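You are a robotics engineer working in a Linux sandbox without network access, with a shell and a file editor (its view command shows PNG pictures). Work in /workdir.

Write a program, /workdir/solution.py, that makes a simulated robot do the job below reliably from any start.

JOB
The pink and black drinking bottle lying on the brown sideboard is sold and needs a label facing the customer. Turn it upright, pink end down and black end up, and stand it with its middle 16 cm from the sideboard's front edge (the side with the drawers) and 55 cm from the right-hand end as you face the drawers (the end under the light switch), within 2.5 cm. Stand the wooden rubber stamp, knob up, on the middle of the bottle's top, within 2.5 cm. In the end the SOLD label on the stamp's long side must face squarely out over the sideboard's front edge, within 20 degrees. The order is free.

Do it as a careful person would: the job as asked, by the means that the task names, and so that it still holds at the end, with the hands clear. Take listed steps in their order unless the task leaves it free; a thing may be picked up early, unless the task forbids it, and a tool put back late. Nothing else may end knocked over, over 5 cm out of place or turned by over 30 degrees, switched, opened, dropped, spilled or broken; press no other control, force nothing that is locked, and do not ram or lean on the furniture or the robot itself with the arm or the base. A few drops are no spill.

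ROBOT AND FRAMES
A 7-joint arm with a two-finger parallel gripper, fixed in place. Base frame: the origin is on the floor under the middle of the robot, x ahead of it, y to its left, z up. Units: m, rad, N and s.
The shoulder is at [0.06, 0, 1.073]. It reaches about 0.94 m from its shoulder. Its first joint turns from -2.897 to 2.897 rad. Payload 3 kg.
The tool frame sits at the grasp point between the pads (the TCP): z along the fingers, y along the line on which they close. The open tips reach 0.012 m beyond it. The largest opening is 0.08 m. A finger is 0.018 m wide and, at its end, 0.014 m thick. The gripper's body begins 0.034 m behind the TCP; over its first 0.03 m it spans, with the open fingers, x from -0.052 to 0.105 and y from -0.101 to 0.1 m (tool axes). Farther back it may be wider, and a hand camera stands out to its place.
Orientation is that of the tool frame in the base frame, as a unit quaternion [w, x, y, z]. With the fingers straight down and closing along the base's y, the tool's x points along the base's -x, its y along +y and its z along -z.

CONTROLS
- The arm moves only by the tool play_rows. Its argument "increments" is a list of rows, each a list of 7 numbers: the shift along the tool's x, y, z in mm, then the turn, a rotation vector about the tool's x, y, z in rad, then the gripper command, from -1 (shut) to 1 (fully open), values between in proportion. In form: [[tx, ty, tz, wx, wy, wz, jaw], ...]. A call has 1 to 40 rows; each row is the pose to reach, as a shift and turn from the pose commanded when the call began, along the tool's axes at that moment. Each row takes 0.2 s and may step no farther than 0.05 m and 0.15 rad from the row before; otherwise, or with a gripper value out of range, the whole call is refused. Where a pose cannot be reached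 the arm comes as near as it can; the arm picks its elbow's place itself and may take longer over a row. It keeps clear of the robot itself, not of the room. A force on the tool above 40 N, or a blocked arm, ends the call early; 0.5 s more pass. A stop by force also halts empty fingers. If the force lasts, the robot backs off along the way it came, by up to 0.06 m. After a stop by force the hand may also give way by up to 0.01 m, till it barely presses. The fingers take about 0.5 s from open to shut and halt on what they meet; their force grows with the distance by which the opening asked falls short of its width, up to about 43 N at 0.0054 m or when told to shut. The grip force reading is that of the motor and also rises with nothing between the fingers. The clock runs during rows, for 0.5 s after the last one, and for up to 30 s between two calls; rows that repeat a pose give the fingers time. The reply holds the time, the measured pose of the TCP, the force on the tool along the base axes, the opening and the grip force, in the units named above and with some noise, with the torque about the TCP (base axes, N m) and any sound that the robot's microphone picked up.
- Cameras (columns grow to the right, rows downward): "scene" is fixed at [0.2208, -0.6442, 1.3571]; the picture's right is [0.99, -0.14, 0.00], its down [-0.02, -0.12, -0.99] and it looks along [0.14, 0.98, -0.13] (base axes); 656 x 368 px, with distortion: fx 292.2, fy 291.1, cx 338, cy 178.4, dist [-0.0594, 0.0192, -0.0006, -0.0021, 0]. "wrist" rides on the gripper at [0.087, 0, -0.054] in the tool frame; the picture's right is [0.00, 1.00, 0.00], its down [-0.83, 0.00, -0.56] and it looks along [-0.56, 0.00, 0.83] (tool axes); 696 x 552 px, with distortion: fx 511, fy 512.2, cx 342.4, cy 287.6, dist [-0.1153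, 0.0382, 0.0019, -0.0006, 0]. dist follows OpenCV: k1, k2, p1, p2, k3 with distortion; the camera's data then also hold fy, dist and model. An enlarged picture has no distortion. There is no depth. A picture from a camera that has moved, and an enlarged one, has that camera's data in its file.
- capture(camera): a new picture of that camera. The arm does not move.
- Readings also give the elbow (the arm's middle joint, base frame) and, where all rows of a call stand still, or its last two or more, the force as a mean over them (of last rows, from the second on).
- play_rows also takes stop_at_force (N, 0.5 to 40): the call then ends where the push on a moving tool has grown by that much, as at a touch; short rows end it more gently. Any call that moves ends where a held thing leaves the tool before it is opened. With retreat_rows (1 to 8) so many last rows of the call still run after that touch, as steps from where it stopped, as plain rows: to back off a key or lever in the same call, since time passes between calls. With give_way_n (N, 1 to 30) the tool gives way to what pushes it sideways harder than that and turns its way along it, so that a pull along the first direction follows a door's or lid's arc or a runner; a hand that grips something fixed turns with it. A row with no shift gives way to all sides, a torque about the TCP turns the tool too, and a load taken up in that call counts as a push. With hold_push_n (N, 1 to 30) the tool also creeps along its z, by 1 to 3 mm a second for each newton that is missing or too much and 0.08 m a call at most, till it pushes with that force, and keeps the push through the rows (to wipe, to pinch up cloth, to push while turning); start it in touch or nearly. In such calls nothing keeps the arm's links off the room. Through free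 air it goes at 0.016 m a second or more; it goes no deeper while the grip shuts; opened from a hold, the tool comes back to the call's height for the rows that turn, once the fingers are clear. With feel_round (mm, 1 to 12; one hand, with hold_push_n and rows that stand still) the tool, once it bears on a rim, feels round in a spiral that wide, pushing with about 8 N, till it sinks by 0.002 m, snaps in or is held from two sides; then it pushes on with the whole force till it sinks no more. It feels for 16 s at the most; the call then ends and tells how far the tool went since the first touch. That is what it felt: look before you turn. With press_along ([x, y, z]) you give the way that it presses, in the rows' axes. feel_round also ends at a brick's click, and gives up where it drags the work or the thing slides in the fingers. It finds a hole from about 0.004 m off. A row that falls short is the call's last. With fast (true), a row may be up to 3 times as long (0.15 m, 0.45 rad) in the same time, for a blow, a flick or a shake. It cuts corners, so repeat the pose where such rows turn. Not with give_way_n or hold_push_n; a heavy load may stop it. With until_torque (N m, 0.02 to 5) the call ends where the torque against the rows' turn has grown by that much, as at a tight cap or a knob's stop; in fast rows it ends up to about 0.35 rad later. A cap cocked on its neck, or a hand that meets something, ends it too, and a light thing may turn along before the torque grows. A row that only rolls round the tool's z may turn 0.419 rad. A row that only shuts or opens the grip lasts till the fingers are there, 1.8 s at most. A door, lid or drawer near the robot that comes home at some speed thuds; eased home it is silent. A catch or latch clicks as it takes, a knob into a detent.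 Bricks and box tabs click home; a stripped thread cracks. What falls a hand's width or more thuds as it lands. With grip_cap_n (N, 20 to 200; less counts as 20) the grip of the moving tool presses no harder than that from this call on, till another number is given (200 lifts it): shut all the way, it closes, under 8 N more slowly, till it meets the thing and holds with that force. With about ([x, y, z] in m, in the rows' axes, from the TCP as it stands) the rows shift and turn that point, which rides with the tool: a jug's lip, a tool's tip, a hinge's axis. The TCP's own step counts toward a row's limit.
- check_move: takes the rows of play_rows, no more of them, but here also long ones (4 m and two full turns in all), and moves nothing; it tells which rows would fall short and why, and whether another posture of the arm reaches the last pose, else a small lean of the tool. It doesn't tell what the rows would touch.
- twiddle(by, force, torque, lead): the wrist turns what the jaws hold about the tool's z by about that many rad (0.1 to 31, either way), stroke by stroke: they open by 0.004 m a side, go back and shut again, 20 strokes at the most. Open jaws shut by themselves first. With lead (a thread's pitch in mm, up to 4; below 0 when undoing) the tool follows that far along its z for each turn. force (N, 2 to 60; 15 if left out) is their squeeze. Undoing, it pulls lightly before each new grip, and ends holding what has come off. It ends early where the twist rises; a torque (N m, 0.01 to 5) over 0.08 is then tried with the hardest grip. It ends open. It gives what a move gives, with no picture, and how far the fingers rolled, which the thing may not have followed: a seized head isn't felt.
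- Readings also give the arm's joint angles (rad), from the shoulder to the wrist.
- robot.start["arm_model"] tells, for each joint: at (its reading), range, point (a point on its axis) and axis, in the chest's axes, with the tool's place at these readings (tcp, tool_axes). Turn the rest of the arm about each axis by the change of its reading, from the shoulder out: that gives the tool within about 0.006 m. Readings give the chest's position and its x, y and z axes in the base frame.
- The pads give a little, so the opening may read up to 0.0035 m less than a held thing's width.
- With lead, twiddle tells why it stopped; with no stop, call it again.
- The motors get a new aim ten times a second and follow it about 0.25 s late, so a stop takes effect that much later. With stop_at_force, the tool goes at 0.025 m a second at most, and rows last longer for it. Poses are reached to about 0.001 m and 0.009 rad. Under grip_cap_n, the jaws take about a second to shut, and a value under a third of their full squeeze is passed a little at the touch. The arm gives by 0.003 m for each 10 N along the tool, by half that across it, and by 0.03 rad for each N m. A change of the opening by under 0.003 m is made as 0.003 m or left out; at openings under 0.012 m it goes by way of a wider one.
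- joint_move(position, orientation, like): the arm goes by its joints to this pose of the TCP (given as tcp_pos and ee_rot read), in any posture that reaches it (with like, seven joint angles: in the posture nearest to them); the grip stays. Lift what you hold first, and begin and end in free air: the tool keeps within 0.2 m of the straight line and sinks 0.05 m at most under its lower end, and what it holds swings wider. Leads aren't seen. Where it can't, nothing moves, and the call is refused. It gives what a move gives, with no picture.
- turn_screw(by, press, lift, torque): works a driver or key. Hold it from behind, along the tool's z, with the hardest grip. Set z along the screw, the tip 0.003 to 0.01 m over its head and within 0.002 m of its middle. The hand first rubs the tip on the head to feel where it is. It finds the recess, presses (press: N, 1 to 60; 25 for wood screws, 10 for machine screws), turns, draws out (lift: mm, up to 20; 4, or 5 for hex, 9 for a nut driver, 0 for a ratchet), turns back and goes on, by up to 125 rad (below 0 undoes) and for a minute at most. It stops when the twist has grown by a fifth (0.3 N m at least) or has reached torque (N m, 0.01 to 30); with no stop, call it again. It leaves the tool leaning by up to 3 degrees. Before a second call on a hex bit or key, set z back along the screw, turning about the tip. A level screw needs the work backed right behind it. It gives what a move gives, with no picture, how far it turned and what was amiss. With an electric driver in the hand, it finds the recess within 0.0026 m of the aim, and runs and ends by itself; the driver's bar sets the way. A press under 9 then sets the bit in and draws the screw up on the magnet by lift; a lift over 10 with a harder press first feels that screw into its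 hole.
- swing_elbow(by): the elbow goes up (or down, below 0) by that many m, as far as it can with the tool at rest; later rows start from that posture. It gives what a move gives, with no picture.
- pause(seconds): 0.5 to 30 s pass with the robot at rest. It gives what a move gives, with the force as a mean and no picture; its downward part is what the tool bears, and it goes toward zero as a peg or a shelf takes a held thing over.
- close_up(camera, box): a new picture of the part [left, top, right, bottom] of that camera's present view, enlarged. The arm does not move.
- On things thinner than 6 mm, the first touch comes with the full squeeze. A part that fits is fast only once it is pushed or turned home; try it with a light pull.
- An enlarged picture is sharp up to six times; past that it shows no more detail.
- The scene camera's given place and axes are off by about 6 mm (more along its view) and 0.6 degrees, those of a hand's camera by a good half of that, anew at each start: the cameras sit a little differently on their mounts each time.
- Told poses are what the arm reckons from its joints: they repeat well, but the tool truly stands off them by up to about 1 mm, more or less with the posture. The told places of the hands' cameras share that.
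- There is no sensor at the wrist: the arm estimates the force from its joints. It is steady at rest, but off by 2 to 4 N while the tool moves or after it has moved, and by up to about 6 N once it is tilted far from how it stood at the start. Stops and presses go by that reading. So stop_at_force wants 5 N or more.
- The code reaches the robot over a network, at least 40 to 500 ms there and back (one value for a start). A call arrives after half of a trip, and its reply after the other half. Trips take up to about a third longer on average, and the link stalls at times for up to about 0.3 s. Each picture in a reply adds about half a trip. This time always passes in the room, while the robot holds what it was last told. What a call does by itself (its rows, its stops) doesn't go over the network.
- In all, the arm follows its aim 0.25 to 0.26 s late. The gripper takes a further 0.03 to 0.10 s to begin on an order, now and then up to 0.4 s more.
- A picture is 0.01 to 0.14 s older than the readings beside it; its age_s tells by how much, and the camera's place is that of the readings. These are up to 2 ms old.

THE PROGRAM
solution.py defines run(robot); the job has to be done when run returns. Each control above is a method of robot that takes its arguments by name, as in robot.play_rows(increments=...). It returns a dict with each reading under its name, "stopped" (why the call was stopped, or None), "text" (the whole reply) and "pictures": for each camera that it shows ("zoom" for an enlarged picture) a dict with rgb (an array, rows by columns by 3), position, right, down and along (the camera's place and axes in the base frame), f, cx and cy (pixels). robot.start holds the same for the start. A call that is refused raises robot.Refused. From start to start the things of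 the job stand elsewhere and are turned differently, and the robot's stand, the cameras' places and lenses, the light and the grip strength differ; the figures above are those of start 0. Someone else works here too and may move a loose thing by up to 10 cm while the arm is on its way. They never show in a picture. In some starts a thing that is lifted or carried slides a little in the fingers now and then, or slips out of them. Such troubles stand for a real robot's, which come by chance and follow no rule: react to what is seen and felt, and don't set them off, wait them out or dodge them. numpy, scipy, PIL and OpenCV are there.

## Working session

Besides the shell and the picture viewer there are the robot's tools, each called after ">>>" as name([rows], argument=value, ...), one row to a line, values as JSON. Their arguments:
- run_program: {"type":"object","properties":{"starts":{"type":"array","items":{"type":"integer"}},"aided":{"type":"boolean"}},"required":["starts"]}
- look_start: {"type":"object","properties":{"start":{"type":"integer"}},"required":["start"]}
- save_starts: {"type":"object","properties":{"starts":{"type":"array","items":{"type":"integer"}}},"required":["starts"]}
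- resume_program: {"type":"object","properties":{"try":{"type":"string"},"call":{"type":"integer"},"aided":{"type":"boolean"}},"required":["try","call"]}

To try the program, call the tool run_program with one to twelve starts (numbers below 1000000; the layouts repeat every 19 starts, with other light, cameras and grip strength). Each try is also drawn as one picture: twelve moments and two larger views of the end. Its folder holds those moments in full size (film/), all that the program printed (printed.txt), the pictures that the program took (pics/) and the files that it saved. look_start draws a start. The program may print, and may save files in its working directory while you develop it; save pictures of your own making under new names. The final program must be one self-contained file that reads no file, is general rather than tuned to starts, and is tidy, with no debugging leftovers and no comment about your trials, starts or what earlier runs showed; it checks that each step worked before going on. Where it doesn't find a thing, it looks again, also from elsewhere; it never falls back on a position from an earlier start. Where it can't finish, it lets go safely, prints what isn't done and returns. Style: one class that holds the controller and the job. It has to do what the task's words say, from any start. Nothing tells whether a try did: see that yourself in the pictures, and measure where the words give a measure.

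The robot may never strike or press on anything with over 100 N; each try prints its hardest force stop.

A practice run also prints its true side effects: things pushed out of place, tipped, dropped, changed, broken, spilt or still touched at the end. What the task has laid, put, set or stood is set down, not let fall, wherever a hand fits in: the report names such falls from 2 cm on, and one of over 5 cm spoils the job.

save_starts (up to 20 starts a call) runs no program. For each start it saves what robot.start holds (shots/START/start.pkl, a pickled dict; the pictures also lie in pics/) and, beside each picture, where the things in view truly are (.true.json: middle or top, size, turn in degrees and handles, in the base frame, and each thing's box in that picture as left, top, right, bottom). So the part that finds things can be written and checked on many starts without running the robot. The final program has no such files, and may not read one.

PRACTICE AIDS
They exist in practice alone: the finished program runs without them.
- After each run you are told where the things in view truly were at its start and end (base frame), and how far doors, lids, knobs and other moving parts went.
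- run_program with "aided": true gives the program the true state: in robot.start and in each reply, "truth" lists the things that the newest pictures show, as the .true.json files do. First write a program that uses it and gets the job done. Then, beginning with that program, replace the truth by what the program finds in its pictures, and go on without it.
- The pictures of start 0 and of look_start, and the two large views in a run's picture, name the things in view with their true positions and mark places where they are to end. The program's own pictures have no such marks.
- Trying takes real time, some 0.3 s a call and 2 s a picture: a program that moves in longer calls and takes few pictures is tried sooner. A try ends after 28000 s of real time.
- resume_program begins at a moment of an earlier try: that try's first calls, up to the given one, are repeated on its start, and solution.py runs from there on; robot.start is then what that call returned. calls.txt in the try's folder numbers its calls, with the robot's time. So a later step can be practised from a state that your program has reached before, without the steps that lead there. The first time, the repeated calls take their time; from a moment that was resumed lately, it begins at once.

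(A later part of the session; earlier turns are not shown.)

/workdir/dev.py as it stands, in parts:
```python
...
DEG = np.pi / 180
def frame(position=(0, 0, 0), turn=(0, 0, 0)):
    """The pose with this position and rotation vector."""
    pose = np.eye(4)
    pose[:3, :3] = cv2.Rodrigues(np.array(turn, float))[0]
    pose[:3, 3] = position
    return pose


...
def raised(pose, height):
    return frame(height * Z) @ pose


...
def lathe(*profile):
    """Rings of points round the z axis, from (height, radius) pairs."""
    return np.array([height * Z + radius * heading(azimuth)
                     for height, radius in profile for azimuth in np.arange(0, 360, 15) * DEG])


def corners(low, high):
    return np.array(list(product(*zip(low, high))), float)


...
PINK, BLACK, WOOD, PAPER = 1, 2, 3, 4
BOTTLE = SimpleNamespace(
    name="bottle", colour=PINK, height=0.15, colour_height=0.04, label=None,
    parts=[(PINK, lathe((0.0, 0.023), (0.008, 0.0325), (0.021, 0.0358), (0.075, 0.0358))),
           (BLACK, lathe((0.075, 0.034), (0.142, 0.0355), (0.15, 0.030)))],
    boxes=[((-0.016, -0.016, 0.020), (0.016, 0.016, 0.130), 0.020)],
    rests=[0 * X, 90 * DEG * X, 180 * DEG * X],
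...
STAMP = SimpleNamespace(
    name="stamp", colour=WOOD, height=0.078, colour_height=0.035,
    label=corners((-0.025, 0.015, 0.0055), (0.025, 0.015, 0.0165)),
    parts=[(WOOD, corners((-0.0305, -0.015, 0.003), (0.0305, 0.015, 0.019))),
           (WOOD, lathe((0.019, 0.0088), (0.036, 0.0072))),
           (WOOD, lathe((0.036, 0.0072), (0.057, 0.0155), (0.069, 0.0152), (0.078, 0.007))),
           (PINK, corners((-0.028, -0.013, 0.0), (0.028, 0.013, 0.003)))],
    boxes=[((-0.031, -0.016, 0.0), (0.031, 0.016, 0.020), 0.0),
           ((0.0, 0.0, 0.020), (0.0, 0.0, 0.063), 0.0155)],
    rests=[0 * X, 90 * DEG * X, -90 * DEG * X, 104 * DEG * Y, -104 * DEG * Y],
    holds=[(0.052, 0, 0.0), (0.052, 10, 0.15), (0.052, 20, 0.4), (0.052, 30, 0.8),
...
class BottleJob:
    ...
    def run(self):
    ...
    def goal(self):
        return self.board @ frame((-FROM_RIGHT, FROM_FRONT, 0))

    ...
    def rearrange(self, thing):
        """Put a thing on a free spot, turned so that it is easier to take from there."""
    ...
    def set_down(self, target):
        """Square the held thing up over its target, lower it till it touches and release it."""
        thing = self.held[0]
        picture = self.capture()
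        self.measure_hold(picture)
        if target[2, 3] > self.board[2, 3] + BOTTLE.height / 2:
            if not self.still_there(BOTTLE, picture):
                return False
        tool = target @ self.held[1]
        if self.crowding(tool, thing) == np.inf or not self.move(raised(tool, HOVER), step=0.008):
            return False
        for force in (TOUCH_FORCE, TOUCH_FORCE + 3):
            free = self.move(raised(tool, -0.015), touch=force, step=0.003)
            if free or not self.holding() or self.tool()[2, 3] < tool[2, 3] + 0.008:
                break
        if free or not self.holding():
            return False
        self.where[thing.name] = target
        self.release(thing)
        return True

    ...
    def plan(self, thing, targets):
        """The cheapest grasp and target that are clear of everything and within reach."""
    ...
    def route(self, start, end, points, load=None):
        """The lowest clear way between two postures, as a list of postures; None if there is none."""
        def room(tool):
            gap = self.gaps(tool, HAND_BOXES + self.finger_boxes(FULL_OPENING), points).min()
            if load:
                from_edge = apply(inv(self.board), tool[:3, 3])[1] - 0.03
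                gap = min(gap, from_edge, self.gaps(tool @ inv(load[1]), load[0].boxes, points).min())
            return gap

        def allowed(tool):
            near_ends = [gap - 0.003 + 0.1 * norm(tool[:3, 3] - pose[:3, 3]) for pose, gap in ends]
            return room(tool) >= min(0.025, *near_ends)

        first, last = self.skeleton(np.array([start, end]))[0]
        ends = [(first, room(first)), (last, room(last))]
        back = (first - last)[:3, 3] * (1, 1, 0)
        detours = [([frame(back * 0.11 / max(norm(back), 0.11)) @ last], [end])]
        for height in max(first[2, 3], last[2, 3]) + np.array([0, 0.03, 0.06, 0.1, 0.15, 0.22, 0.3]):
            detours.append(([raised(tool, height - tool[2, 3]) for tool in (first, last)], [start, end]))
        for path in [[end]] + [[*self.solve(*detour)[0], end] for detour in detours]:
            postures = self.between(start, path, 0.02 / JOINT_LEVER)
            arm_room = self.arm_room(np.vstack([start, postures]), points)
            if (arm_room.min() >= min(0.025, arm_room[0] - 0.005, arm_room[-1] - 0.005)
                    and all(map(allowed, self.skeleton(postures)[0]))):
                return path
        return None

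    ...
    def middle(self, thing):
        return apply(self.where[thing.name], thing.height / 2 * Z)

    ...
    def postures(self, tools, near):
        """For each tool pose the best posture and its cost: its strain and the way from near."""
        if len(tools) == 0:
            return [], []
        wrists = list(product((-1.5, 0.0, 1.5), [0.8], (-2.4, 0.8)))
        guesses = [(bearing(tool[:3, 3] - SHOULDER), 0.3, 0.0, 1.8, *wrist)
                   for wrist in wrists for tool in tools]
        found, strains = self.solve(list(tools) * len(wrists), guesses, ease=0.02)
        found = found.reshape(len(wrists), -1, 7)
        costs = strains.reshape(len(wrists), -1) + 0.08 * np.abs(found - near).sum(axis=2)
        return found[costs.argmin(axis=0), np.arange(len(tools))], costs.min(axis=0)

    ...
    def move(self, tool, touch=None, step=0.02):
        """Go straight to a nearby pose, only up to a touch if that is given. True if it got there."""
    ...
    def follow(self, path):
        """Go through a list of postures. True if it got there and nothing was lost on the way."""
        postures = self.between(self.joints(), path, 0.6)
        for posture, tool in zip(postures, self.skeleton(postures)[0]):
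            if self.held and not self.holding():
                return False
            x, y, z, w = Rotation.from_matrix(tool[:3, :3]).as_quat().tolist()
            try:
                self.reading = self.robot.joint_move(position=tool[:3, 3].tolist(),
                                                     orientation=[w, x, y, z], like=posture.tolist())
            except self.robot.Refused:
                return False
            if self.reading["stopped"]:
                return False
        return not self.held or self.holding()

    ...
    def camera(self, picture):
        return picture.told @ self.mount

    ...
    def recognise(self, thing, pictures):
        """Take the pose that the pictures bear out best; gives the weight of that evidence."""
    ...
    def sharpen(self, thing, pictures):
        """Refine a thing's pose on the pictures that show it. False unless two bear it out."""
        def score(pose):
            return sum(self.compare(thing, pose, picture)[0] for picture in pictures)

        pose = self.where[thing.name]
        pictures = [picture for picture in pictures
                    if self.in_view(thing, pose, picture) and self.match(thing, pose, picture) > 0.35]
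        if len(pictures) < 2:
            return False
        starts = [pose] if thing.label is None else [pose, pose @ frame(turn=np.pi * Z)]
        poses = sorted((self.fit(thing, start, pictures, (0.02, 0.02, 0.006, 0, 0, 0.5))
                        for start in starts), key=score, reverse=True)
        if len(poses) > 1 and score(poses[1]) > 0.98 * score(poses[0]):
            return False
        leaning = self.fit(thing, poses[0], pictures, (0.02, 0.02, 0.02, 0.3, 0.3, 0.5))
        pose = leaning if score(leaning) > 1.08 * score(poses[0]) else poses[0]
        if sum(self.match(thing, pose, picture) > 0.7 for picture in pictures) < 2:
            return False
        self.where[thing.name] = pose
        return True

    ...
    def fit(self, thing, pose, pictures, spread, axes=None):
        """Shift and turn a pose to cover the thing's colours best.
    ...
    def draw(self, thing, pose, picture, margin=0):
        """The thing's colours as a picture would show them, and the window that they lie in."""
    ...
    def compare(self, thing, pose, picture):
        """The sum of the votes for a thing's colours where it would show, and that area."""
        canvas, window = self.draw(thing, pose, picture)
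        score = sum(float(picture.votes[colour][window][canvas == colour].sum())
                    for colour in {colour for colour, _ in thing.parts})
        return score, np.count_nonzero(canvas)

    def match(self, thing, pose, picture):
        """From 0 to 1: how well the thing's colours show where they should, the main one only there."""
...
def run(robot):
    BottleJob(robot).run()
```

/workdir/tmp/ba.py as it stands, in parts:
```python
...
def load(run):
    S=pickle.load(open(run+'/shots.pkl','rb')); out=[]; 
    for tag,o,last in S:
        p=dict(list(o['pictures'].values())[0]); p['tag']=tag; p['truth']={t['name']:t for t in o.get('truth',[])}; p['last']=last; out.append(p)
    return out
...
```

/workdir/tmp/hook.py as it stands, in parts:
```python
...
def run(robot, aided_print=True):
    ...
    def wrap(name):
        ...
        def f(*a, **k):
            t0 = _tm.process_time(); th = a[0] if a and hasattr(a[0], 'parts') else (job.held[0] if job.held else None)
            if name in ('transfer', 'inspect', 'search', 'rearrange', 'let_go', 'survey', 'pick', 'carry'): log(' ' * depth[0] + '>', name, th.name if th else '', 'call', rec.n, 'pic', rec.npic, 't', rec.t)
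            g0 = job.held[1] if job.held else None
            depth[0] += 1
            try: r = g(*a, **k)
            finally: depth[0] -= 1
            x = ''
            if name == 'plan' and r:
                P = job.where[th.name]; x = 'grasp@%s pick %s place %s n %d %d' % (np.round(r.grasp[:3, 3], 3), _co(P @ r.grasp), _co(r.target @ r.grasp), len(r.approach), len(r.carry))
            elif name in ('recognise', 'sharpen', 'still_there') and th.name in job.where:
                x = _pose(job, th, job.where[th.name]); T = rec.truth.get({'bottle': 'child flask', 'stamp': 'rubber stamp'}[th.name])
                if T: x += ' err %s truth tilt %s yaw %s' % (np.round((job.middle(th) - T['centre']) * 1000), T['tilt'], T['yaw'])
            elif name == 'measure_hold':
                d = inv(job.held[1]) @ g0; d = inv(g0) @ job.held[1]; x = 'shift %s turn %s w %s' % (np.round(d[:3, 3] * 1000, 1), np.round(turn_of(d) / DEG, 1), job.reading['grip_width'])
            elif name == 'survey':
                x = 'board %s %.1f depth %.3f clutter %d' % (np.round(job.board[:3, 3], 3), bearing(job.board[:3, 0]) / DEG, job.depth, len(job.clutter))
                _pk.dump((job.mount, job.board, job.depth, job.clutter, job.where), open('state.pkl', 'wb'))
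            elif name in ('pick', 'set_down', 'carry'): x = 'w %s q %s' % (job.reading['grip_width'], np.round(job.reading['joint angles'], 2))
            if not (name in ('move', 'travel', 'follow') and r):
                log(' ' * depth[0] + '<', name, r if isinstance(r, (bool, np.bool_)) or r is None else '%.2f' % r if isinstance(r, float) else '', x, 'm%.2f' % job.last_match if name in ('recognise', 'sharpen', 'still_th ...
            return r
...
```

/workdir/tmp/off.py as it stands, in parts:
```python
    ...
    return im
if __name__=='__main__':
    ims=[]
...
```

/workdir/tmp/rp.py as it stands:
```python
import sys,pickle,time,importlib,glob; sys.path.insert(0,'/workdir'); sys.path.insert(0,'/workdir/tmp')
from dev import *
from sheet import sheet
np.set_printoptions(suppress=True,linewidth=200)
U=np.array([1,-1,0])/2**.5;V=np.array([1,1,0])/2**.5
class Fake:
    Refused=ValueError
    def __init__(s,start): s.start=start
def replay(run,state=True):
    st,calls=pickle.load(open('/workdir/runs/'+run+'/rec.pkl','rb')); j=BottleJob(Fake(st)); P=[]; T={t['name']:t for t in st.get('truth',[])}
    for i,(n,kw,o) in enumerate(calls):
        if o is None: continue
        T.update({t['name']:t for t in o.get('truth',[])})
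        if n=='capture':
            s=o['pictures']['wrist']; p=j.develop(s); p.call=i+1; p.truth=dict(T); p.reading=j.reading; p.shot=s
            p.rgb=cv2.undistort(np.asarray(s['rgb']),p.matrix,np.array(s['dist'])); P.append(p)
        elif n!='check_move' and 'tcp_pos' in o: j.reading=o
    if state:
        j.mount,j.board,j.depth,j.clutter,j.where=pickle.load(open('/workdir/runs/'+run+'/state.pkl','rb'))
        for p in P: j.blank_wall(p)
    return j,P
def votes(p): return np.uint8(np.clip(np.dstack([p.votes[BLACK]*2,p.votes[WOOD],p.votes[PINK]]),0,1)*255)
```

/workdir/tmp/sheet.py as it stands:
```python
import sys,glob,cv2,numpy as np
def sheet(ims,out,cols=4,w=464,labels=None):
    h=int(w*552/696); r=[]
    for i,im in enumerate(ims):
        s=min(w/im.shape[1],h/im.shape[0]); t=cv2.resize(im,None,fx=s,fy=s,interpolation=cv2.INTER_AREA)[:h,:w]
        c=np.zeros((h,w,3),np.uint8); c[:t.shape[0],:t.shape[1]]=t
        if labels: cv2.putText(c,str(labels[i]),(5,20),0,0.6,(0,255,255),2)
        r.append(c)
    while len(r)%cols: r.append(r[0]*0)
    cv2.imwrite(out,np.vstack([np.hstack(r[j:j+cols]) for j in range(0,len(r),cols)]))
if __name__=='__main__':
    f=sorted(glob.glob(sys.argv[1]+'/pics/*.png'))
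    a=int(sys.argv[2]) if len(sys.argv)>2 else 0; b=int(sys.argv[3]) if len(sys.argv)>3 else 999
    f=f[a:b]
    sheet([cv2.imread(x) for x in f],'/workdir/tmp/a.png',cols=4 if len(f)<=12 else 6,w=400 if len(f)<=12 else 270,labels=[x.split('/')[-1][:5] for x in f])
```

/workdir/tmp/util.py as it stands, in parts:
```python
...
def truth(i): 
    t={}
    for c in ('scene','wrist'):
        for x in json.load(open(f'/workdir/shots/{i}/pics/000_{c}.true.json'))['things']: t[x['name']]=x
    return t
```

>>> run_program(starts=[1,2,9,5], aided=true)

```text
start 1: the program ran to its end; ended at 197 s after 118 calls; force stops 0; side effects: none; picture: runs/014_start1/film.png
truly, at the start (base frame, m): child flask middle [0.244, 0.711, 0.836], turned 135.0 degrees; sideboard top top [0.351, 0.676, 0.8], turned -45.0 degrees; rubber stamp middle [0.568, 0.245, 0.839], turned -115.0 degrees; tall stick tin middle [0.686, 0.191, 0.895], turned 135.0 degrees
truly, at the end (base frame, m): child flask middle [0.385, 0.561, 0.875], turned 126.0 degrees; sideboard top top [0.351, 0.676, 0.8], turned -45.0 degrees; rubber stamp middle [0.383, 0.562, 0.989], turned -44.0 degrees
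truly, parts that move: light switch rocker turns from -7 (shut) to 7 (open) degrees: 7 at the start, 7 to 7 on the way, 7 at the end; second light switch rocker turns from -7 (shut) to 7 (open) degrees: 7 at the start, 7 to 7 on the way, 7 at the end; third light switch rocker turns from -7 (shut) to 7 (open) degrees: 7 at the start, 7 to 7 on the way, 7 at the end; radio tuning knob turns from 0 (shut) to 270 (open) degrees: 0 at the start, 0 to 0 on the way, 0 at the end; radio volume knob turns from 0 (shut) to 270 (open) degrees: 0 at the start, 0 to 0 on the way, 0 at the end; top sideboard drawer slides from 0 (shut) to 328 (open) mm: 0 at the start, 0 to 0 on the way, 0 at the end; rechargeable desk fan speed dial turns from 0 (shut) to 120 (open) degrees: 0 at the start, 0 to 0 on the way, 0 at the end; second socket switch turns from -7 (shut) to 7 (open) degrees: 7 at the start, 7 to 7 on the way, 7 at the end

start 2: the program ran to its end; ended at 493 s after 266 calls; force stops 0; side effects: none; picture: runs/014_start2/film.png
truly, at the start (base frame, m): child flask middle [0.385, 0.711, 0.836], turned 135.0 degrees; sideboard top top [0.492, 0.676, 0.8], turned -45.0 degrees; rubber stamp middle [0.569, 0.481, 0.839], turned -115.0 degrees
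truly, at the end (base frame, m): child flask middle [0.526, 0.559, 0.875], turned 81.0 degrees; sideboard top top [0.492, 0.676, 0.8], turned -45.0 degrees; rubber stamp middle [0.522, 0.562, 0.989], turned -44.0 degrees
truly, parts that move: rechargeable desk fan speed dial turns from 0 (shut) to 120 (open) degrees: 0 at the start, 0 to 0 on the way, 0 at the end; rechargeable desk fan vanes turns from 0 (shut) to 180 (open) degrees: 0 at the start, 0 to 0 on the way, 0 at the end; radio tuning knob turns from 0 (shut) to 270 (open) degrees: 0 at the start, 0 to 0 on the way, 0 at the end; radio volume knob turns from 0 (shut) to 270 (open) degrees: 0 at the start, 0 to 0 on the way, 0 at the end; top sideboard drawer slides from 0 (shut) to 328 (open) mm: 0 at the start, 0 to 0 on the way, 0 at the end; right sideboard door turns from 0 (shut) to 108 (open) degrees: 0 at the start, 0 to 0 on the way, 0 at the end

start 9: the program ran to its end; ended at 198 s after 106 calls; force stops 0; side effects: none; picture: runs/014_start9/film.png
truly, at the start (base frame, m): child flask middle [0.279, 0.675, 0.836], turned 135.0 degrees; sideboard top top [0.386, 0.641, 0.8], turned -45.0 degrees; rubber stamp middle [0.663, 0.248, 0.839], turned -115.0 degrees
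truly, at the end (base frame, m): child flask middle [0.418, 0.524, 0.875], turned 127.0 degrees; sideboard top top [0.386, 0.641, 0.8], turned -45.0 degrees; rubber stamp middle [0.415, 0.523, 0.989], turned -43.0 degrees
truly, parts that move: radio tuning knob turns from 0 (shut) to 270 (open) degrees: 0 at the start, 0 to 0 on the way, 0 at the end; radio volume knob turns from 0 (shut) to 270 (open) degrees: 0 at the start, 0 to 0 on the way, 0 at the end; rechargeable desk fan speed dial turns from 0 (shut) to 120 (open) degrees: 0 at the start, 0 to 0 on the way, 0 at the end; second socket switch turns from -7 (shut) to 7 (open) degrees: 7 at the start, 7 to 7 on the way, 7 at the end; rechargeable desk fan vanes turns from 0 (shut) to 180 (open) degrees: 0 at the start, 0 to 0 on the way, 0 at the end; socket switch turns from -7 (shut) to 7 (open) degrees: -7 at the start, -7 to -7 on the way, -7 at the end

start 5: the program ran to its end; ended at 191 s after 126 calls; force stops 0; side effects: none; picture: runs/014_start5/film.png
truly, at the start (base frame, m): child flask middle [0.315, 0.64, 0.836], turned 135.0 degrees; sideboard top top [0.421, 0.605, 0.8], turned -45.0 degrees; rubber stamp middle [0.515, 0.249, 0.839], turned -115.0 degrees; tall stick tin middle [0.757, 0.12, 0.895], turned 135.0 degrees
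truly, at the end (base frame, m): child flask middle [0.455, 0.489, 0.875], turned 111.0 degrees; sideboard top top [0.421, 0.605, 0.8], turned -45.0 degrees; rubber stamp middle [0.457, 0.49, 0.989], turned -45.0 degrees
truly, parts that move: radio tuning knob turns from 0 (shut) to 270 (open) degrees: 0 at the start, 0 to 0 on the way, 0 at the end; radio volume knob turns from 0 (shut) to 270 (open) degrees: 0 at the start, 0 to 0 on the way, 0 at the end; top sideboard drawer slides from 0 (shut) to 328 (open) mm: 0 at the start, 0 to 0 on the way, 0 at the end; right sideboard door turns from 0 (shut) to 108 (open) degrees: 0 at the start, 0 to 0 on the way, 0 at the end
```

```bash
cd /workdir; python3 tmp/sum.py 014 | cut -c1-400
```

```text
1 L1 OFFPOSTURE [ 1.25  0.03  0.04  1.62 -0.  B [45/-137>45/135] h(2,1,w71,0.92) . . OFFPOSTURE [ 0.37  0.    0.02  2.26  0.0 OFFPOSTURE [ 0.3   0.05  0.01  2.2   0.1 S [10/-8>10/60] OFFPOSTURE [ 0.52  0.01 -0.08  2.2  -0.0 OFFPOSTURE [ 0.59 -0.01 -0.1   2.22 -0.1 h(1,5,w25,0.65) . . . OFFPOSTURE [ 1.21 -0.01  0.01  1.9  -0.1 t197.3 lo 0.62 
2 L2 OFFPOSTURE [ 0.78  0.08  0.17  1.47 -0.0 OFFPOSTURE [ 0.81 -0.04 -0.11  1.79  0.0 B [45/-137>45/90] h(2,2,w71,0.97) . . S [20/93>20/165] h(7,3,w27,0.96) !set_down LET_GO STOP:the held thing left the tool; the commanded p THUD !follow !travel . . REARRANGE S [45/-139>45/65] REFUSED joint_move it found no way there !follow LET_GO . . REARRANGE S [45/-139>45/65] !still_there !pick . . REARRANGE 
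5 L5 OFFPOSTURE [ 1.34 -0.13 -0.16  1.78 -0.0 B [45/-137>45/120] h(3,6,w71,0.92) . . S [0/109>0/180] OFFPOSTURE [ 0.76  0.1  -0.03  2.04  0.  h(4,1,w25,0.98) . . . . . t191.4 lo 0.65 
9 L9 REFUSED joint_move it found no way there !follow !travel OFFPOSTURE [ 1.31 -0.06 -0.08  1.72 -0.0 B [45/-136>45/135] h(3,3,w71,0.95) . OFFPOSTURE [ 0.48  0.05 -0.01  2.24 -0.1 . S [20/-40>20/30] h(3,3,w26,0.68) . . OFFPOSTURE [ 1.11 -0.08  0.02  1.98 -0.1 t197.6 lo 0.7 
```

```bash
cd /workdir; sed -n '/> transfer stamp/,$p' runs/014_start2/log.txt | cut -c1-200 | grep -v "< release\|< inspect\|< transfer\|recognise" | head -90; grep -h OFFPOS runs/014_*/log.txt | head -8; python3 - <<'EOF'
import pickle,numpy as np
for r in('2','9'):
    st,calls=pickle.load(open('runs/014_start%s/rec.pkl'%r,'rb')); q=st['joint angles']; t=0
    for i,(n,kw,o) in enumerate(calls):
        if o is None: print(r,i,'refused from',np.round(q,2),'to',np.round(kw['like'],2),np.round(kw['position'],3))
        elif 'joint angles' in o:
            if r=='9' and n=='joint_move' and i<12: print('  dt %.1f dq %.2f'%(o['time']-t,np.abs(np.subtract(o['joint angles'],q)).max()))
            q=o['joint angles']; t=o['time']
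EOF
```

```text
> transfer stamp call 73 pic 18 t 124.8
 < plan  grasp@[0.001 0.001 0.047] pick [20.  0. 93.] place [ 20.   0. 165.] n 1 3  pic 18 cpu 1.7
 > pick stamp call 73 pic 18 t 124.8
  < still_there True stamp [0.569 0.48  0.839] tilt 0 yaw -114 err [ 0. -1.  0.] truth tilt 0 yaw -115.0 m0.95 pic 19 cpu 0.1
  < still_there True stamp [0.569 0.481 0.839] tilt 0 yaw -115 err [-0. -0.  0.] truth tilt 0 yaw -115.0 m0.92 pic 20 cpu 0.1
 < pick True w 0.0273 q [ 0.65  0.68  0.09  1.74  0.43  0.56 -1.3 ]  pic 20 cpu 0.2
 > carry stamp call 80 pic 20 t 137.7
   < measure_hold None shift [ 2.8 -0.9 -6.6] turn [ 0.1  2.  -2. ] w 0.027 m0.96 pic 21 cpu 0.1
   < still_there True bottle [0.528 0.558 0.88 ] tilt 0 yaw -140 err [ 2. -1.  5.] truth tilt 0 yaw 82.0 m0.86 pic 21 cpu 0.1
  < set_down False w 0.0255 q [ 0.72  0.77  0.13  1.11  0.19  1.41 -2.14]  pic 21 cpu 0.3
  > let_go stamp call 88 pic 21 t 150.8
   stop the held thing left the tool; the commanded pose is now the measured one  [0.57   0.4781 1.0327] [-1.6, 0.2, 0.5]
   THUD
    < follow False   pic 21 cpu 0.0
   < travel False   pic 21 cpu 0.3
  < let_go None   pic 21 cpu 0.3
 < carry None w 0.0502 q [ 0.67  0.31  0.    1.64  0.3   1.03 -1.15]  pic 21 cpu 0.9
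> inspect bottle call 95 pic 21 t 162.6
 < sharpen False bottle [0.526 0.559 0.878] tilt 0 yaw -152 err [-0.  0.  3.] truth tilt 0 yaw 81.0 m0.89 pic 22 cpu 0.0
 < sharpen True bottle [0.526 0.558 0.879] tilt 0 yaw -150 err [ 0. -1.  4.] truth tilt 0 yaw 81.0 m0.76 pic 23 cpu 0.3
> inspect stamp call 100 pic 23 t 168.8
 < sharpen False stamp [0.492 0.411 0.818] tilt 90 yaw -49 err [-1. -1.  2.] truth tilt 89 yaw -50.0 m0.88 pic 24 cpu 0.0
 < sharpen True stamp [0.493 0.411 0.817] tilt 90 yaw -49 err [ 0. -1.  1.] truth tilt 89 yaw -50.0 m0.90 pic 25 cpu 0.3
> rearrange stamp call 107 pic 25 t 179.8
 > transfer stamp call 107 pic 25 t 179.8
  < plan  grasp@[-0.    -0.004  0.06 ] pick [  45.    0. -139.] place [45.  0. 65.] n 1 3  pic 25 cpu 10.6
  > pick stamp call 107 pic 25 t 179.8
   < still_there True stamp [0.493 0.411 0.817] tilt 90 yaw -50 err [ 0. -1.  1.] truth tilt 89 yaw -50.0 m0.93 pic 26 cpu 0.1
   < still_there True stamp [0.493 0.411 0.817] tilt 90 yaw -50 err [-0. -1.  1.] truth tilt 89 yaw -50.0 m0.91 pic 27 cpu 0.1
  < pick True w 0.0304 q [-0.21  0.73  0.87  2.2  -2.56  0.46 -1.05]  pic 27 cpu 0.3
  > carry stamp call 118 pic 27 t 207.9
   REFUSED joint_move it found no way there; nothing moved
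   < follow False   pic 27 cpu 0.0
   > let_go stamp call 120 pic 27 t 212.1
   stop stopped in row 8: the force on the tool changed by as much as was asked; the commanded pose now lies on the row's line, as far along as the tool got  [0.4766 0.3972 0.82  ] [-2.1, 3.0, 2.1]
    < move False   pic 27 cpu 0.0
   < let_go None   pic 27 cpu 0.3
  < carry None w 0.0504 q [-0.32  0.47  0.97  2.38 -2.56  0.38 -0.89]  pic 27 cpu 1.0
< rearrange None   pic 27 cpu 11.9
> inspect bottle call 126 pic 27 t 223.1
 < sharpen False bottle [0.526 0.56  0.878] tilt 0 yaw -157 err [-0.  1.  3.] truth tilt 0 yaw 81.0 m0.78 pic 28 cpu 0.0
 < sharpen True bottle [0.526 0.558 0.881] tilt 0 yaw -156 err [-0. -1.  6.] truth tilt 0 yaw 81.0 m0.74 pic 29 cpu 0.2
> inspect stamp call 135 pic 29 t 236.8
 < sharpen False stamp [0.493 0.41  0.818] tilt 90 yaw -49 err [-1. -1.  2.] truth tilt 89 yaw -49.0 m0.90 pic 30 cpu 0.0
 < sharpen True stamp [0.494 0.411 0.816] tilt 90 yaw -49 err [ 0. -0.  0.] truth tilt 89 yaw -49.0 m0.92 pic 31 cpu 0.2
> rearrange stamp call 140 pic 31 t 244.2
 > transfer stamp call 140 pic 31 t 244.2
  < plan  grasp@[-0.    -0.004  0.06 ] pick [  45.    0. -139.] place [45.  0. 65.] n 3 3  pic 31 cpu 9.7
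  > pick stamp call 140 pic 31 t 244.2
   < still_there False stamp [0.563 0.372 0.816] tilt 90 yaw -51 err [-12.   5.   0.] truth tilt 89 yaw -52.0 m0.90 pic 32 cpu 0.1
  < pick False w 0.0504 q [-0.39  0.52  1.03  2.38 -2.54  0.39 -0.98]  pic 32 cpu 0.2
< rearrange None   pic 32 cpu 9.9
> inspect bottle call 148 pic 32 t 265.4
 < sharpen False bottle [0.526 0.56  0.878] tilt 0 yaw -177 err [-0.  1.  3.] truth tilt 0 yaw 81.0 m0.79 pic 33 cpu 0.0
 < sharpen True bottle [0.526 0.558 0.88 ] tilt 0 yaw -178 err [-0. -1.  5.] truth tilt 0 yaw 81.0 m0.88 pic 34 cpu 0.2
> inspect stamp call 157 pic 34 t 280.1
 < sharpen False stamp [0.575 0.366 0.818] tilt 90 yaw -51 err [-1. -1.  2.] truth tilt 89 yaw -52.0 m0.89 pic 35 cpu 0.0
 < sharpen True stamp [0.576 0.367 0.815] tilt 90 yaw -52 err [ 0. -0. -1.] truth tilt 89 yaw -52.0 m0.92 pic 36 cpu 0.3
> rearrange stamp call 162 pic 36 t 288.3
 > transfer stamp call 162 pic 36 t 288.3
  < plan None   pic 36 cpu 23.5
 > transfer stamp call 162 pic 36 t 288.3
  < plan  grasp@[-0.    -0.002  0.034] pick [ 0.  0. 38.] place [ 0.  0. 64.] n 1 3  pic 36 cpu 14.8
  > pick stamp call 162 pic 36 t 288.3
   < still_there True stamp [0.576 0.367 0.815] tilt 90 yaw -51 err [ 0. -0. -1.] truth tilt 89 yaw -52.0 m0.94 pic 37 cpu 0.1
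   < still_there True stamp [0.578 0.366 0.815] tilt 90 yaw -55 err [ 2. -1. -1.] truth tilt 89 yaw -52.0 m0.97 pic 38 cpu 0.1
  < pick True w 0.0156 q [ 0.62  0.63 -0.01  1.87  0.01  0.65 -0.06]  pic 38 cpu 0.3
  > carry stamp call 170 pic 38 t 330.6
    < measure_hold None shift [-5.3  0.5  1.2] turn [ 0.  -2.2 -0.3] w 0.0156 m0.99 pic 39 cpu 0.1
   stop stopped in row 14: the force on the tool changed by as much as was asked; the commanded pose now lies on the row's line, as far along as the tool got  [0.4109 0.7284 0.817 ] [-1.0, 1.4, 0.4]
    < move False   pic 39 cpu 0.0
   < set_down True w 0.0497 q [ 1.12  1.11  0.01  0.8  -0.01  1.2   0.  ]  pic 39 cpu 0.2
  < carry None w 0.0497 q [ 1.12  1.11  0.01  0.8  -0.01  1.2   0.  ]  pic 39 cpu 0.9
< rearrange None   pic 39 cpu 39.6
> inspect bottle call 181 pic 39 t 351.1
 < sharpen False bottle [0.526 0.559 0.878] tilt 0 yaw -158 err [ 0. -0.  3.] truth tilt 0 yaw 81.0 m0.85 pic 40 cpu 0.0
 < sharpen True bottle [0.526 0.558 0.88 ] tilt 0 yaw -157 err [-0. -1.  5.] truth tilt 0 yaw 81.0 m0.79 pic 41 cpu 0.2
> inspect stamp call 188 pic 41 t 361.6
 < sharpen False stamp [0.408 0.717 0.818] tilt 90 yaw -26 err [ 1. -3.  2.] truth tilt 89 yaw -26.0 m0.91 pic 42 cpu 0.0
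 < sharpen True stamp [0.407 0.72  0.815] tilt 90 yaw -26 err [ 0.  0. -1.] truth tilt 89 yaw -26.0 m0.92 pic 43 cpu 0.2
> rearrange stamp call 193 pic 43 t 371.5
 > transfer stamp call 193 pic 43 t 371.5
  < plan  grasp@[-0.    -0.005  0.059] pick [20.  0. 64.] place [  70.    0. -175.] n 1 3  pic 43 cpu 1.8
  > pick stamp call 193 pic 43 t 371.5
   < still_there True stamp [0.408 0.72  0.815] tilt 90 yaw -25 err [ 1.  0. -1.] truth tilt 89 yaw -26.0 m0.97 pic 44 cpu 0.1
   < still_there True stamp [0.406 0.721 0.815] tilt 90 yaw -23 err [-1.  1. -1.] truth tilt 89 yaw -26.0 m0.93 pic 45 cpu 0.1
  < pick True w 0.0304 q [ 1.15  0.91 -0.04  1.46  0.06  0.42 -0.04]  pic 45 cpu 0.3
  > carry stamp call 200 pic 45 t 383.9
    < measure_hold None shift [-0.6 -0.5 -2.6] turn [ 0.1  1.2 -0.7] w 0.0304 m0.99 pic 46 cpu 0.1
   stop stopped in row 14: the force on the tool changed by as much as was asked; the commanded pose now lies on the row's line, as far along as the tool got  [0.3995 0.7187 0.8596] [-2.1, 2.8, 4.8]
   OFFPOSTURE [ 1.25  0.03  0.04  1.62 -0.    0.85 -3.14] [ 1.01  0.03  0.28  1.62 -0.01  0.84 -3.14]
   OFFPOSTURE [ 0.37  0.    0.02  2.26  0.05  0.85 -0.63] [ 0.52  0.   -0.14  2.26  0.05  0.84 -0.63]
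   OFFPOSTURE [ 0.3   0.05  0.01  2.2   0.13  0.89 -1.18] [ 0.47  0.05 -0.16  2.2   0.15  0.89 -1.2 ]
   OFFPOSTURE [ 0.52  0.01 -0.08  2.2  -0.07  0.83  0.24] [ 0.36  0.    0.07  2.19 -0.07  0.84  0.24]
   OFFPOSTURE [ 0.59 -0.01 -0.1   2.22 -0.15  0.79  0.73] [ 0.38 -0.    0.1   2.22 -0.14  0.8   0.73]
   OFFPOSTURE [ 1.21 -0.01  0.01  1.9  -0.15  1.16  1.01] [ 1.01 -0.01  0.2   1.9  -0.15  1.16  1.  ]
   OFFPOSTURE [ 0.78  0.08  0.17  1.47 -0.05  1.02 -2.6 ] [ 0.63  0.09  0.33  1.48 -0.07  1.02 -2.58]
   OFFPOSTURE [ 0.81 -0.04 -0.11  1.79  0.09  0.59 -3.27] [ 0.97 -0.04 -0.26  1.79  0.08  0.59 -3.26]
2 120 refused from [-0.65  0.19  1.25  1.97 -2.52 -0.03 -0.76] to [-1.07 -0.25  1.6   1.71 -2.65 -0.46 -0.34] [0.515 0.409 1.217]
  dt 1.8 dq 0.50
  dt 1.7 dq 0.49
  dt 2.0 dq 0.51
9 5 refused from [ 0.96 -0.58  0.05  1.94  0.04  1.6  -0.03] to [ 1.42 -0.57  0.05  1.94  0.03  1.6  -0.03] [0.09  0.379 1.353]
  dt 3.6 dq 0.43
  dt 2.6 dq 0.43
  dt 2.5 dq 0.43
```

```bash
cd /workdir/tmp; python3 - <<'EOF'
import pickle,numpy as np
st,calls=pickle.load(open('/workdir/runs/014_start2/rec.pkl','rb'))
for i in range(138,150):
    n,kw,o=calls[i]
    if o: print(i,n,o.get('tcp_pos'),o.get('time'),[(t['centre'],t['yaw']) for t in o.get('truth',[]) if t['name']=='rubber stamp'])
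EOF
cat > ov.py <<'EOF'
from rp import *
def tpose(th,t,j):
    c=np.array(t['centre'])+(j.board[2,3]-.8)*Z
    if t['tilt']<5: return frame(c-th.height/2*Z,(t['yaw']+180)*DEG*Z)
    R=frame(turn=(t['yaw']+180)*DEG*Z)@frame(turn=90*DEG*X)
    return frame(c-th.height/2*R[:3,2])@R
def ov(j,th,P,p,S=390):
    c,w=j.draw(th,P,p,margin=15); im=np.uint8(255*(p.rgb[w][...,::-1]/255)**.6); k=S/max(im.shape[:2])
    im=cv2.resize(im,None,fx=k,fy=k,interpolation=cv2.INTER_CUBIC); c=cv2.resize(c,im.shape[1::-1],interpolation=cv2.INTER_NEAREST)
    e=(c!=np.roll(c,1,0))|(c!=np.roll(c,1,1)); im[e]=(0,255,0); return im
if __name__=='__main__':
    ims=[]
    for r,idx in(('014_start2',[(11,0),(12,0),(14,0),(15,0),(17,1),(18,1),(19,1)]),('014_start5',[(13,0),(16,0),(19,1),(20,1),(21,1)])):
        j,P=replay(r)
        for i,k in idx:
            th=(BOTTLE,STAMP)[k]; p=P[i]; t=p.truth[('child flask','rubber stamp')[k]]; T=tpose(th,t,j)
            if k==0 and t['tilt']>5 and T[0,2]>0: T=T@frame(0.15*Z,np.pi*X)
            ims.append(ov(j,th,T,p))
    sheet(ims,'a.png',4,400)
EOF
python3 ov.py
```

```text
138 joint_move [0.4819, 0.369, 1.0031] 242.5 [([0.494, 0.411, 0.816], -49.0)]
139 joint_move [0.5062, 0.3613, 1.0027] 244.2 [([0.494, 0.411, 0.816], -49.0)]
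140 capture None None [([0.494, 0.411, 0.816], -49.0)]
141 play_rows [0.5064, 0.3612, 1.0027] 255.8 [([0.494, 0.411, 0.816], -49.0)]
142 joint_move [0.5064, 0.3612, 1.0027] 256.8 [([0.494, 0.411, 0.816], -49.0)]
143 joint_move [0.5637, 0.3526, 1.0332] 258.5 [([0.494, 0.411, 0.816], -49.0)]
144 joint_move [0.5661, 0.3785, 1.0638] 260.2 [([0.494, 0.411, 0.816], -49.0)]
145 joint_move [0.5146, 0.3977, 1.0556] 261.9 [([0.494, 0.411, 0.816], -49.0)]
146 joint_move [0.441, 0.3642, 1.0026] 263.7 [([0.494, 0.411, 0.816], -49.0)]
147 joint_move [0.4403, 0.3649, 0.8697] 265.4 [([0.539, 0.387, 0.816], -50.0)]
148 capture None None [([0.575, 0.367, 0.816], -52.0)]
149 joint_move [0.5047, 0.366, 0.8761] 268.4 [([0.576, 0.367, 0.816], -52.0)]
```

View /workdir/tmp/a.png

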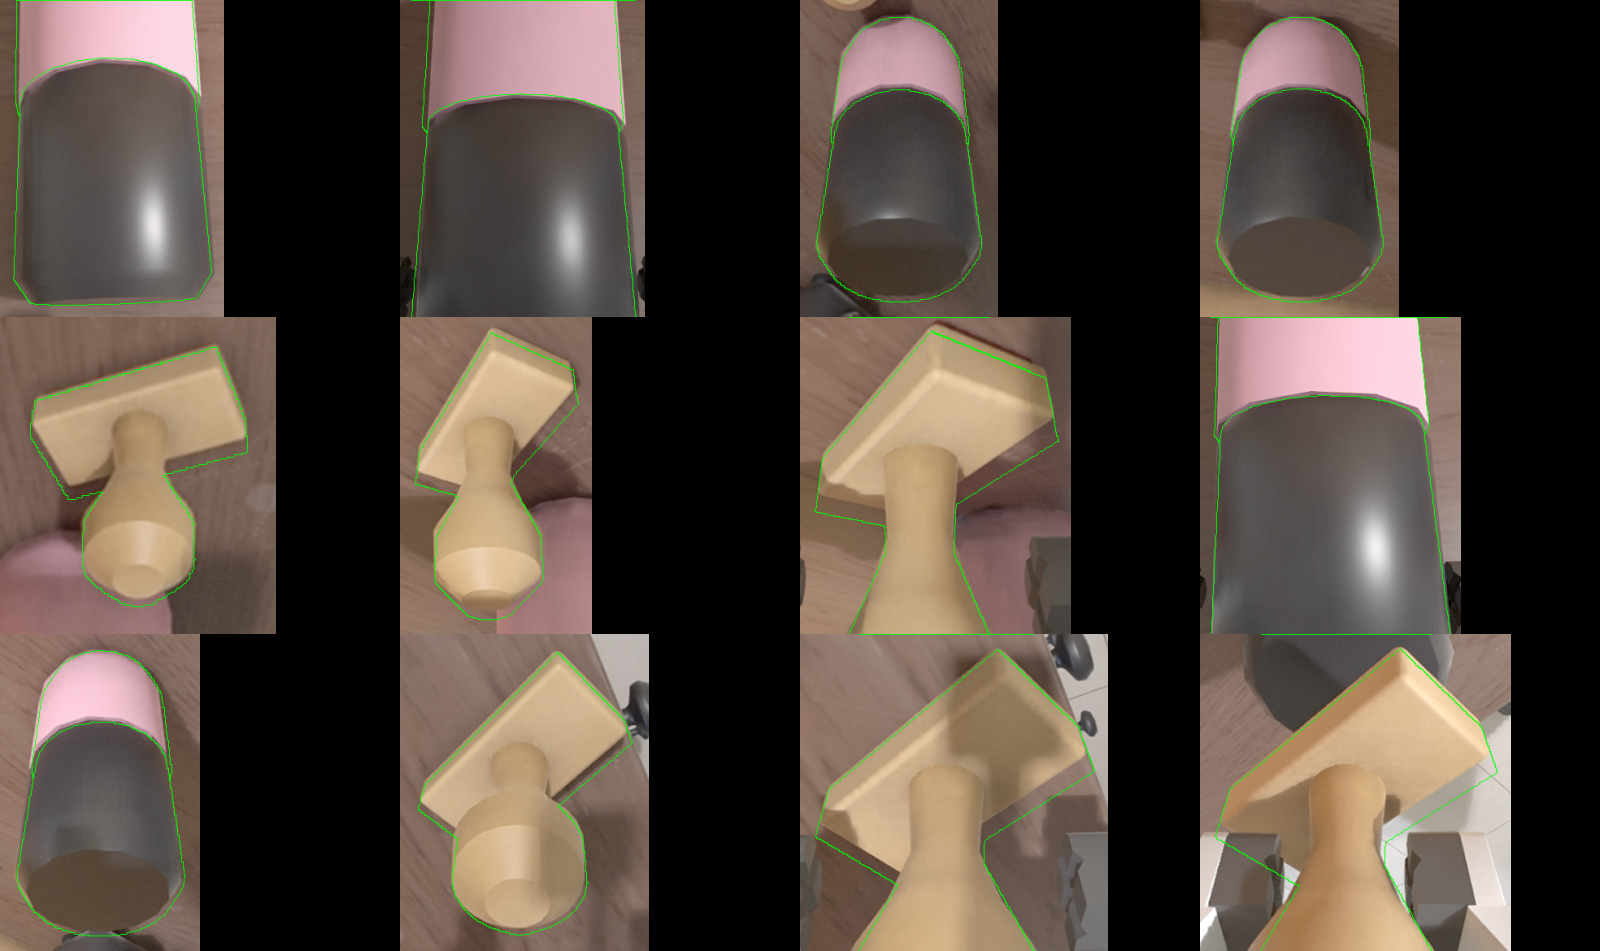

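```bash
cd /workdir/tmp; cat > shape.py <<'EOF'
from ov import *
import copy,dev
D=[];B=[]
for r in ['013_start%d'%i for i in(14,25,27,29,30,18,7)]+['014_start%d'%i for i in(1,2,9,5)]:
    j,P=replay(r)
    for p in P[11:]:
        for th,n,L in((STAMP,'rubber stamp',D),(BOTTLE,'child flask',B)):
            t=p.truth[n]
            if p.reading['grip_width']<0.045 or p.reading['grip_width']<0.075 and p.reading['grip_width']>0.06: continue
            if t['tilt']>2: continue
            T=tpose(th,t,j)
            if norm(j.camera(p)[:3,3]-t['centre'])<0.4 and j.match(th,T,p)>0.68:
                q=SimpleNamespace(matrix=p.matrix,told=j.camera(p),clear=p.clear,votes={k:np.float16(v) .astype(np.float32) for k,v in p.votes.items() if k in {c for c,_ in th.parts}}); L.append((T,q))
    del P
j.mount=np.eye(4); print(len(D),len(B))
def stamp(v):
    a,b,z0,z1,c,r0,r1,h1,r2,h2,r3,h3,r4,la,l0,l1=v/1000; th=copy.copy(STAMP)
    blk=np.vstack([corners((-a,-b+c,z0),(a,b-c,z1-c)),corners((-a+c,-b,z0),(a-c,b,z1-c)),corners((-a+c,-b+c,z1),(a-c,b-c,z1))])
    th.parts=[(WOOD,blk),(WOOD,lathe((z1,r0),(h1,r1))),(WOOD,lathe((h1,r1),(h2,r2),(h3,r3),(0.078,r4))),STAMP.parts[3]]
    th.label=corners((-la,b,l0),(la,b,l1)); return th
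def bottle(v):
    r0,h1,r1,h2,r2,hb,rb,h3,r3,r4=v/1000; th=copy.copy(BOTTLE)
    th.parts=[(PINK,lathe((0,r0),(h1,r1),(h2,r2),(hb,r2))),(BLACK,lathe((hb,rb),(h3,r3),(.15,r4)))]; return th
for make,v,L in((stamp,np.array([30.5,15,3,19,1,8.8,7.2,36,15.5,57,15.2,69,7,25,5.5,16.5]),D),(bottle,np.array([23,8,32.5,21,35.8,75,34,142,35.5,30.]),B)):
    Ts=[T for T,_ in L]; th=make(v); A=[j.compare(th,T,p)[1] for T,p in L]
    def f(v): th=make(v); return np.mean([j.compare(th,T,p)[0]/a for T,(_,p),a in zip(Ts,L,A)])
    print('start',f(v))
    for it,st in enumerate((1,1,.5,.5,.25)):
        best=f(v)
        for k in range(len(v)):
            for s in(st,-st):
                while True:
                    w=v.copy(); w[k]+=s; g=f(w)
                    if g>best+1e-4: v,best=w,g
                    else: break
        th=make(v)
        if it in(1,3): Ts=[j.fit(th,T,[p],(.002,.002,0,0,0,.02)) for T,p in L]
        print(round(best,4),v)
EOF
time python3 shape.py
```

```text
89 102
start 0.757795070426253
0.803 [30.5 15.   3.  16.   1.   8.8  7.2 36.  15.5 57.  15.2 68.   6.  23.   2.5 12.5]
0.804 [30.5 15.   3.  16.   1.   8.8  7.2 36.  15.5 57.  15.2 68.   6.  25.   2.5 12.5]
0.8469 [30.5 15.   3.  16.   1.   7.8  6.7 36.  15.5 57.  15.2 68.   6.  25.   2.5 12.5]
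0.847 [30.5 15.   3.  16.   1.   8.3  6.7 36.  15.5 57.  15.2 68.   6.  25.   2.5 12.5]
0.8472 [30.5 15.   3.  16.   1.   8.3  6.7 36.  15.5 57.  15.2 68.   6.  25.   2.5 12.5]
start 0.4158604218217276
0.4355 [ 29.    5.   32.5  17.   35.8  80.   34.  139.   34.5  28. ]
0.4355 [ 29.    5.   32.5  17.   35.8  80.   34.  139.   34.5  28. ]
0.4458 [ 29.    5.5  32.5  17.   35.8  80.   34.  139.   35.   28. ]
0.4458 [ 29.    5.5  32.5  17.   35.8  80.   34.  139.   35.   28. ]
0.4461 [ 29.     5.5   32.5   17.    36.05  80.    34.   139.    35.    28.  ]
real	0m43.779s
user	0m42.184s
sys	0m4.367s
```

```bash
cd /workdir; cat > tmp/ed.py <<'EOF'
s=open('/workdir/dev.py').read()
def sub(a,b):
    global s
    assert s.count(a)==1,(s.count(a),a)
    s=s.replace(a,b)
def section(start,end,new):
    global s
    i=s.index(start); k=s.index(end,i); s=s[:i]+new+s[k:]
def save(): open('/workdir/dev.py','w').write(s)
EOF
cd tmp; python3 - <<'EOF'
from ed import *
sub("lathe((0.0, 0.023), (0.008, 0.0325), (0.021, 0.0358), (0.075, 0.0358))","lathe((0.0, 0.028), (0.0055, 0.0325), (0.017, 0.0358), (0.078, 0.0358))")
sub("lathe((0.075, 0.034), (0.142, 0.0355), (0.15, 0.030))","lathe((0.078, 0.034), (0.14, 0.0352), (0.15, 0.029))")
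sub("corners((-0.025, 0.015, 0.0055), (0.025, 0.015, 0.0165))","corners((-0.025, 0.015, 0.003), (0.025, 0.015, 0.013))")
sub("(0.0305, 0.015, 0.019)","(0.0305, 0.015, 0.0157)")
sub("lathe((0.019, 0.0088), (0.036, 0.0072))","lathe((0.0157, 0.0085), (0.036, 0.007))")
sub("lathe((0.036, 0.0072), (0.057, 0.0155), (0.069, 0.0152), (0.078, 0.007))","lathe((0.036, 0.007), (0.057, 0.0155), (0.068, 0.0152), (0.078, 0.006))")
sub("(0.031, 0.016, 0.020), 0.0)","(0.031, 0.016, 0.017), 0.0)")
sub("104 * DEG * Y, -104 * DEG * Y","106 * DEG * Y, -106 * DEG * Y")
sub("(0.02, 0.02, 0.006, 0, 0, 0.5)","(0.02, 0.02, 0, 0, 0, 0.5)")
sub("free = self.move(raised(tool, -0.015), touch=force, step=0.003)","free = self.move(raised(tool, -0.03), touch=force, step=0.003)")
sub('''            except self.robot.Refused:
                return False
            if self.reading["stopped"]:''','''            except self.robot.Refused:
                if not self.move(tool):
                    return False
            if self.reading["stopped"]:''')
sub("0.08 * np.abs(found - near)","0.12 * np.abs(found - near)")
sub('''        for height in max(first[2, 3], last[2, 3]) + np.array([0, 0.03, 0.06, 0.1, 0.15, 0.22, 0.3]):
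''','''        lifts = [0, 0.03, 0.06, 0.1, 0.15] + ([] if load else [0.22, 0.3])
        for height in max(first[2, 3], last[2, 3]) + np.array(lifts):
''')
save()
EOF
cat > t2.py <<'EOF'
from ov import *
import cProfile,pstats
j,P=replay('014_start2'); j.where['bottle']=j.goal(); j.reading=P[35].reading
print(j.recognise(STAMP,P[34:36]),j.sharpen(STAMP,P[34:36]),j.middle(STAMP))
def tr(thing,targets):
    p=j.plan(thing,targets); print(p and (np.round(p.grasp[:3,2:].T,3),np.round(p.target[:3,3],2))); return p
j.transfer=tr
cProfile.run('j.rearrange(STAMP)','p.out'); pstats.Stats('p.out').sort_stats('cumtime').print_stats(14)
EOF
python3 t2.py | cut -c1-150
```

```text
0.8658613723241478 True [0.57504241 0.36542884 0.81825457]
None
(array([[ 0.   ,  1.   , -0.   ],
       [ 0.   ,  0.   ,  0.034]]), array([0.4 , 0.68, 0.82]))
Sun Dec 27 13:21:10 2026    p.out

         9856716 function calls (9854789 primitive calls) in 26.137 seconds

   Ordered by: cumulative time
   List reduced from 230 to 14 due to restriction <14>

   ncalls  tottime  percall  cumtime  percall filename:lineno(function)
        1    0.000    0.000   26.137   26.137 {built-in method builtins.exec}
        1    0.000    0.000   26.137   26.137 <string>:1(<module>)
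        1    0.000    0.000   26.137   26.137 /workdir/dev.py:216(rearrange)
        2    0.000    0.000   26.118   13.059 /workdir/tmp/t2.py:5(tr)
        2    0.005    0.002   26.118   13.059 /workdir/dev.py:328(plan)
       80    0.026    0.000   22.837    0.285 /workdir/dev.py:407(route)
      607    2.246    0.004   15.432    0.025 /workdir/dev.py:484(solve)
    18994    4.193    0.000    9.220    0.000 /workdir/dev.py:472(skeleton)
     5542    3.863    0.001    7.919    0.001 /workdir/dev.py:386(gaps)
     3020    0.037    0.000    6.755    0.002 /workdir/dev.py:409(room)
    19313    0.022    0.000    6.511    0.000 {built-in method builtins.all}
     2860    0.036    0.000    6.481    0.002 /workdir/dev.py:416(allowed)
   306778    2.348    0.000    2.348    0.000 {method 'reduce' of 'numpy.ufunc' objects}
```

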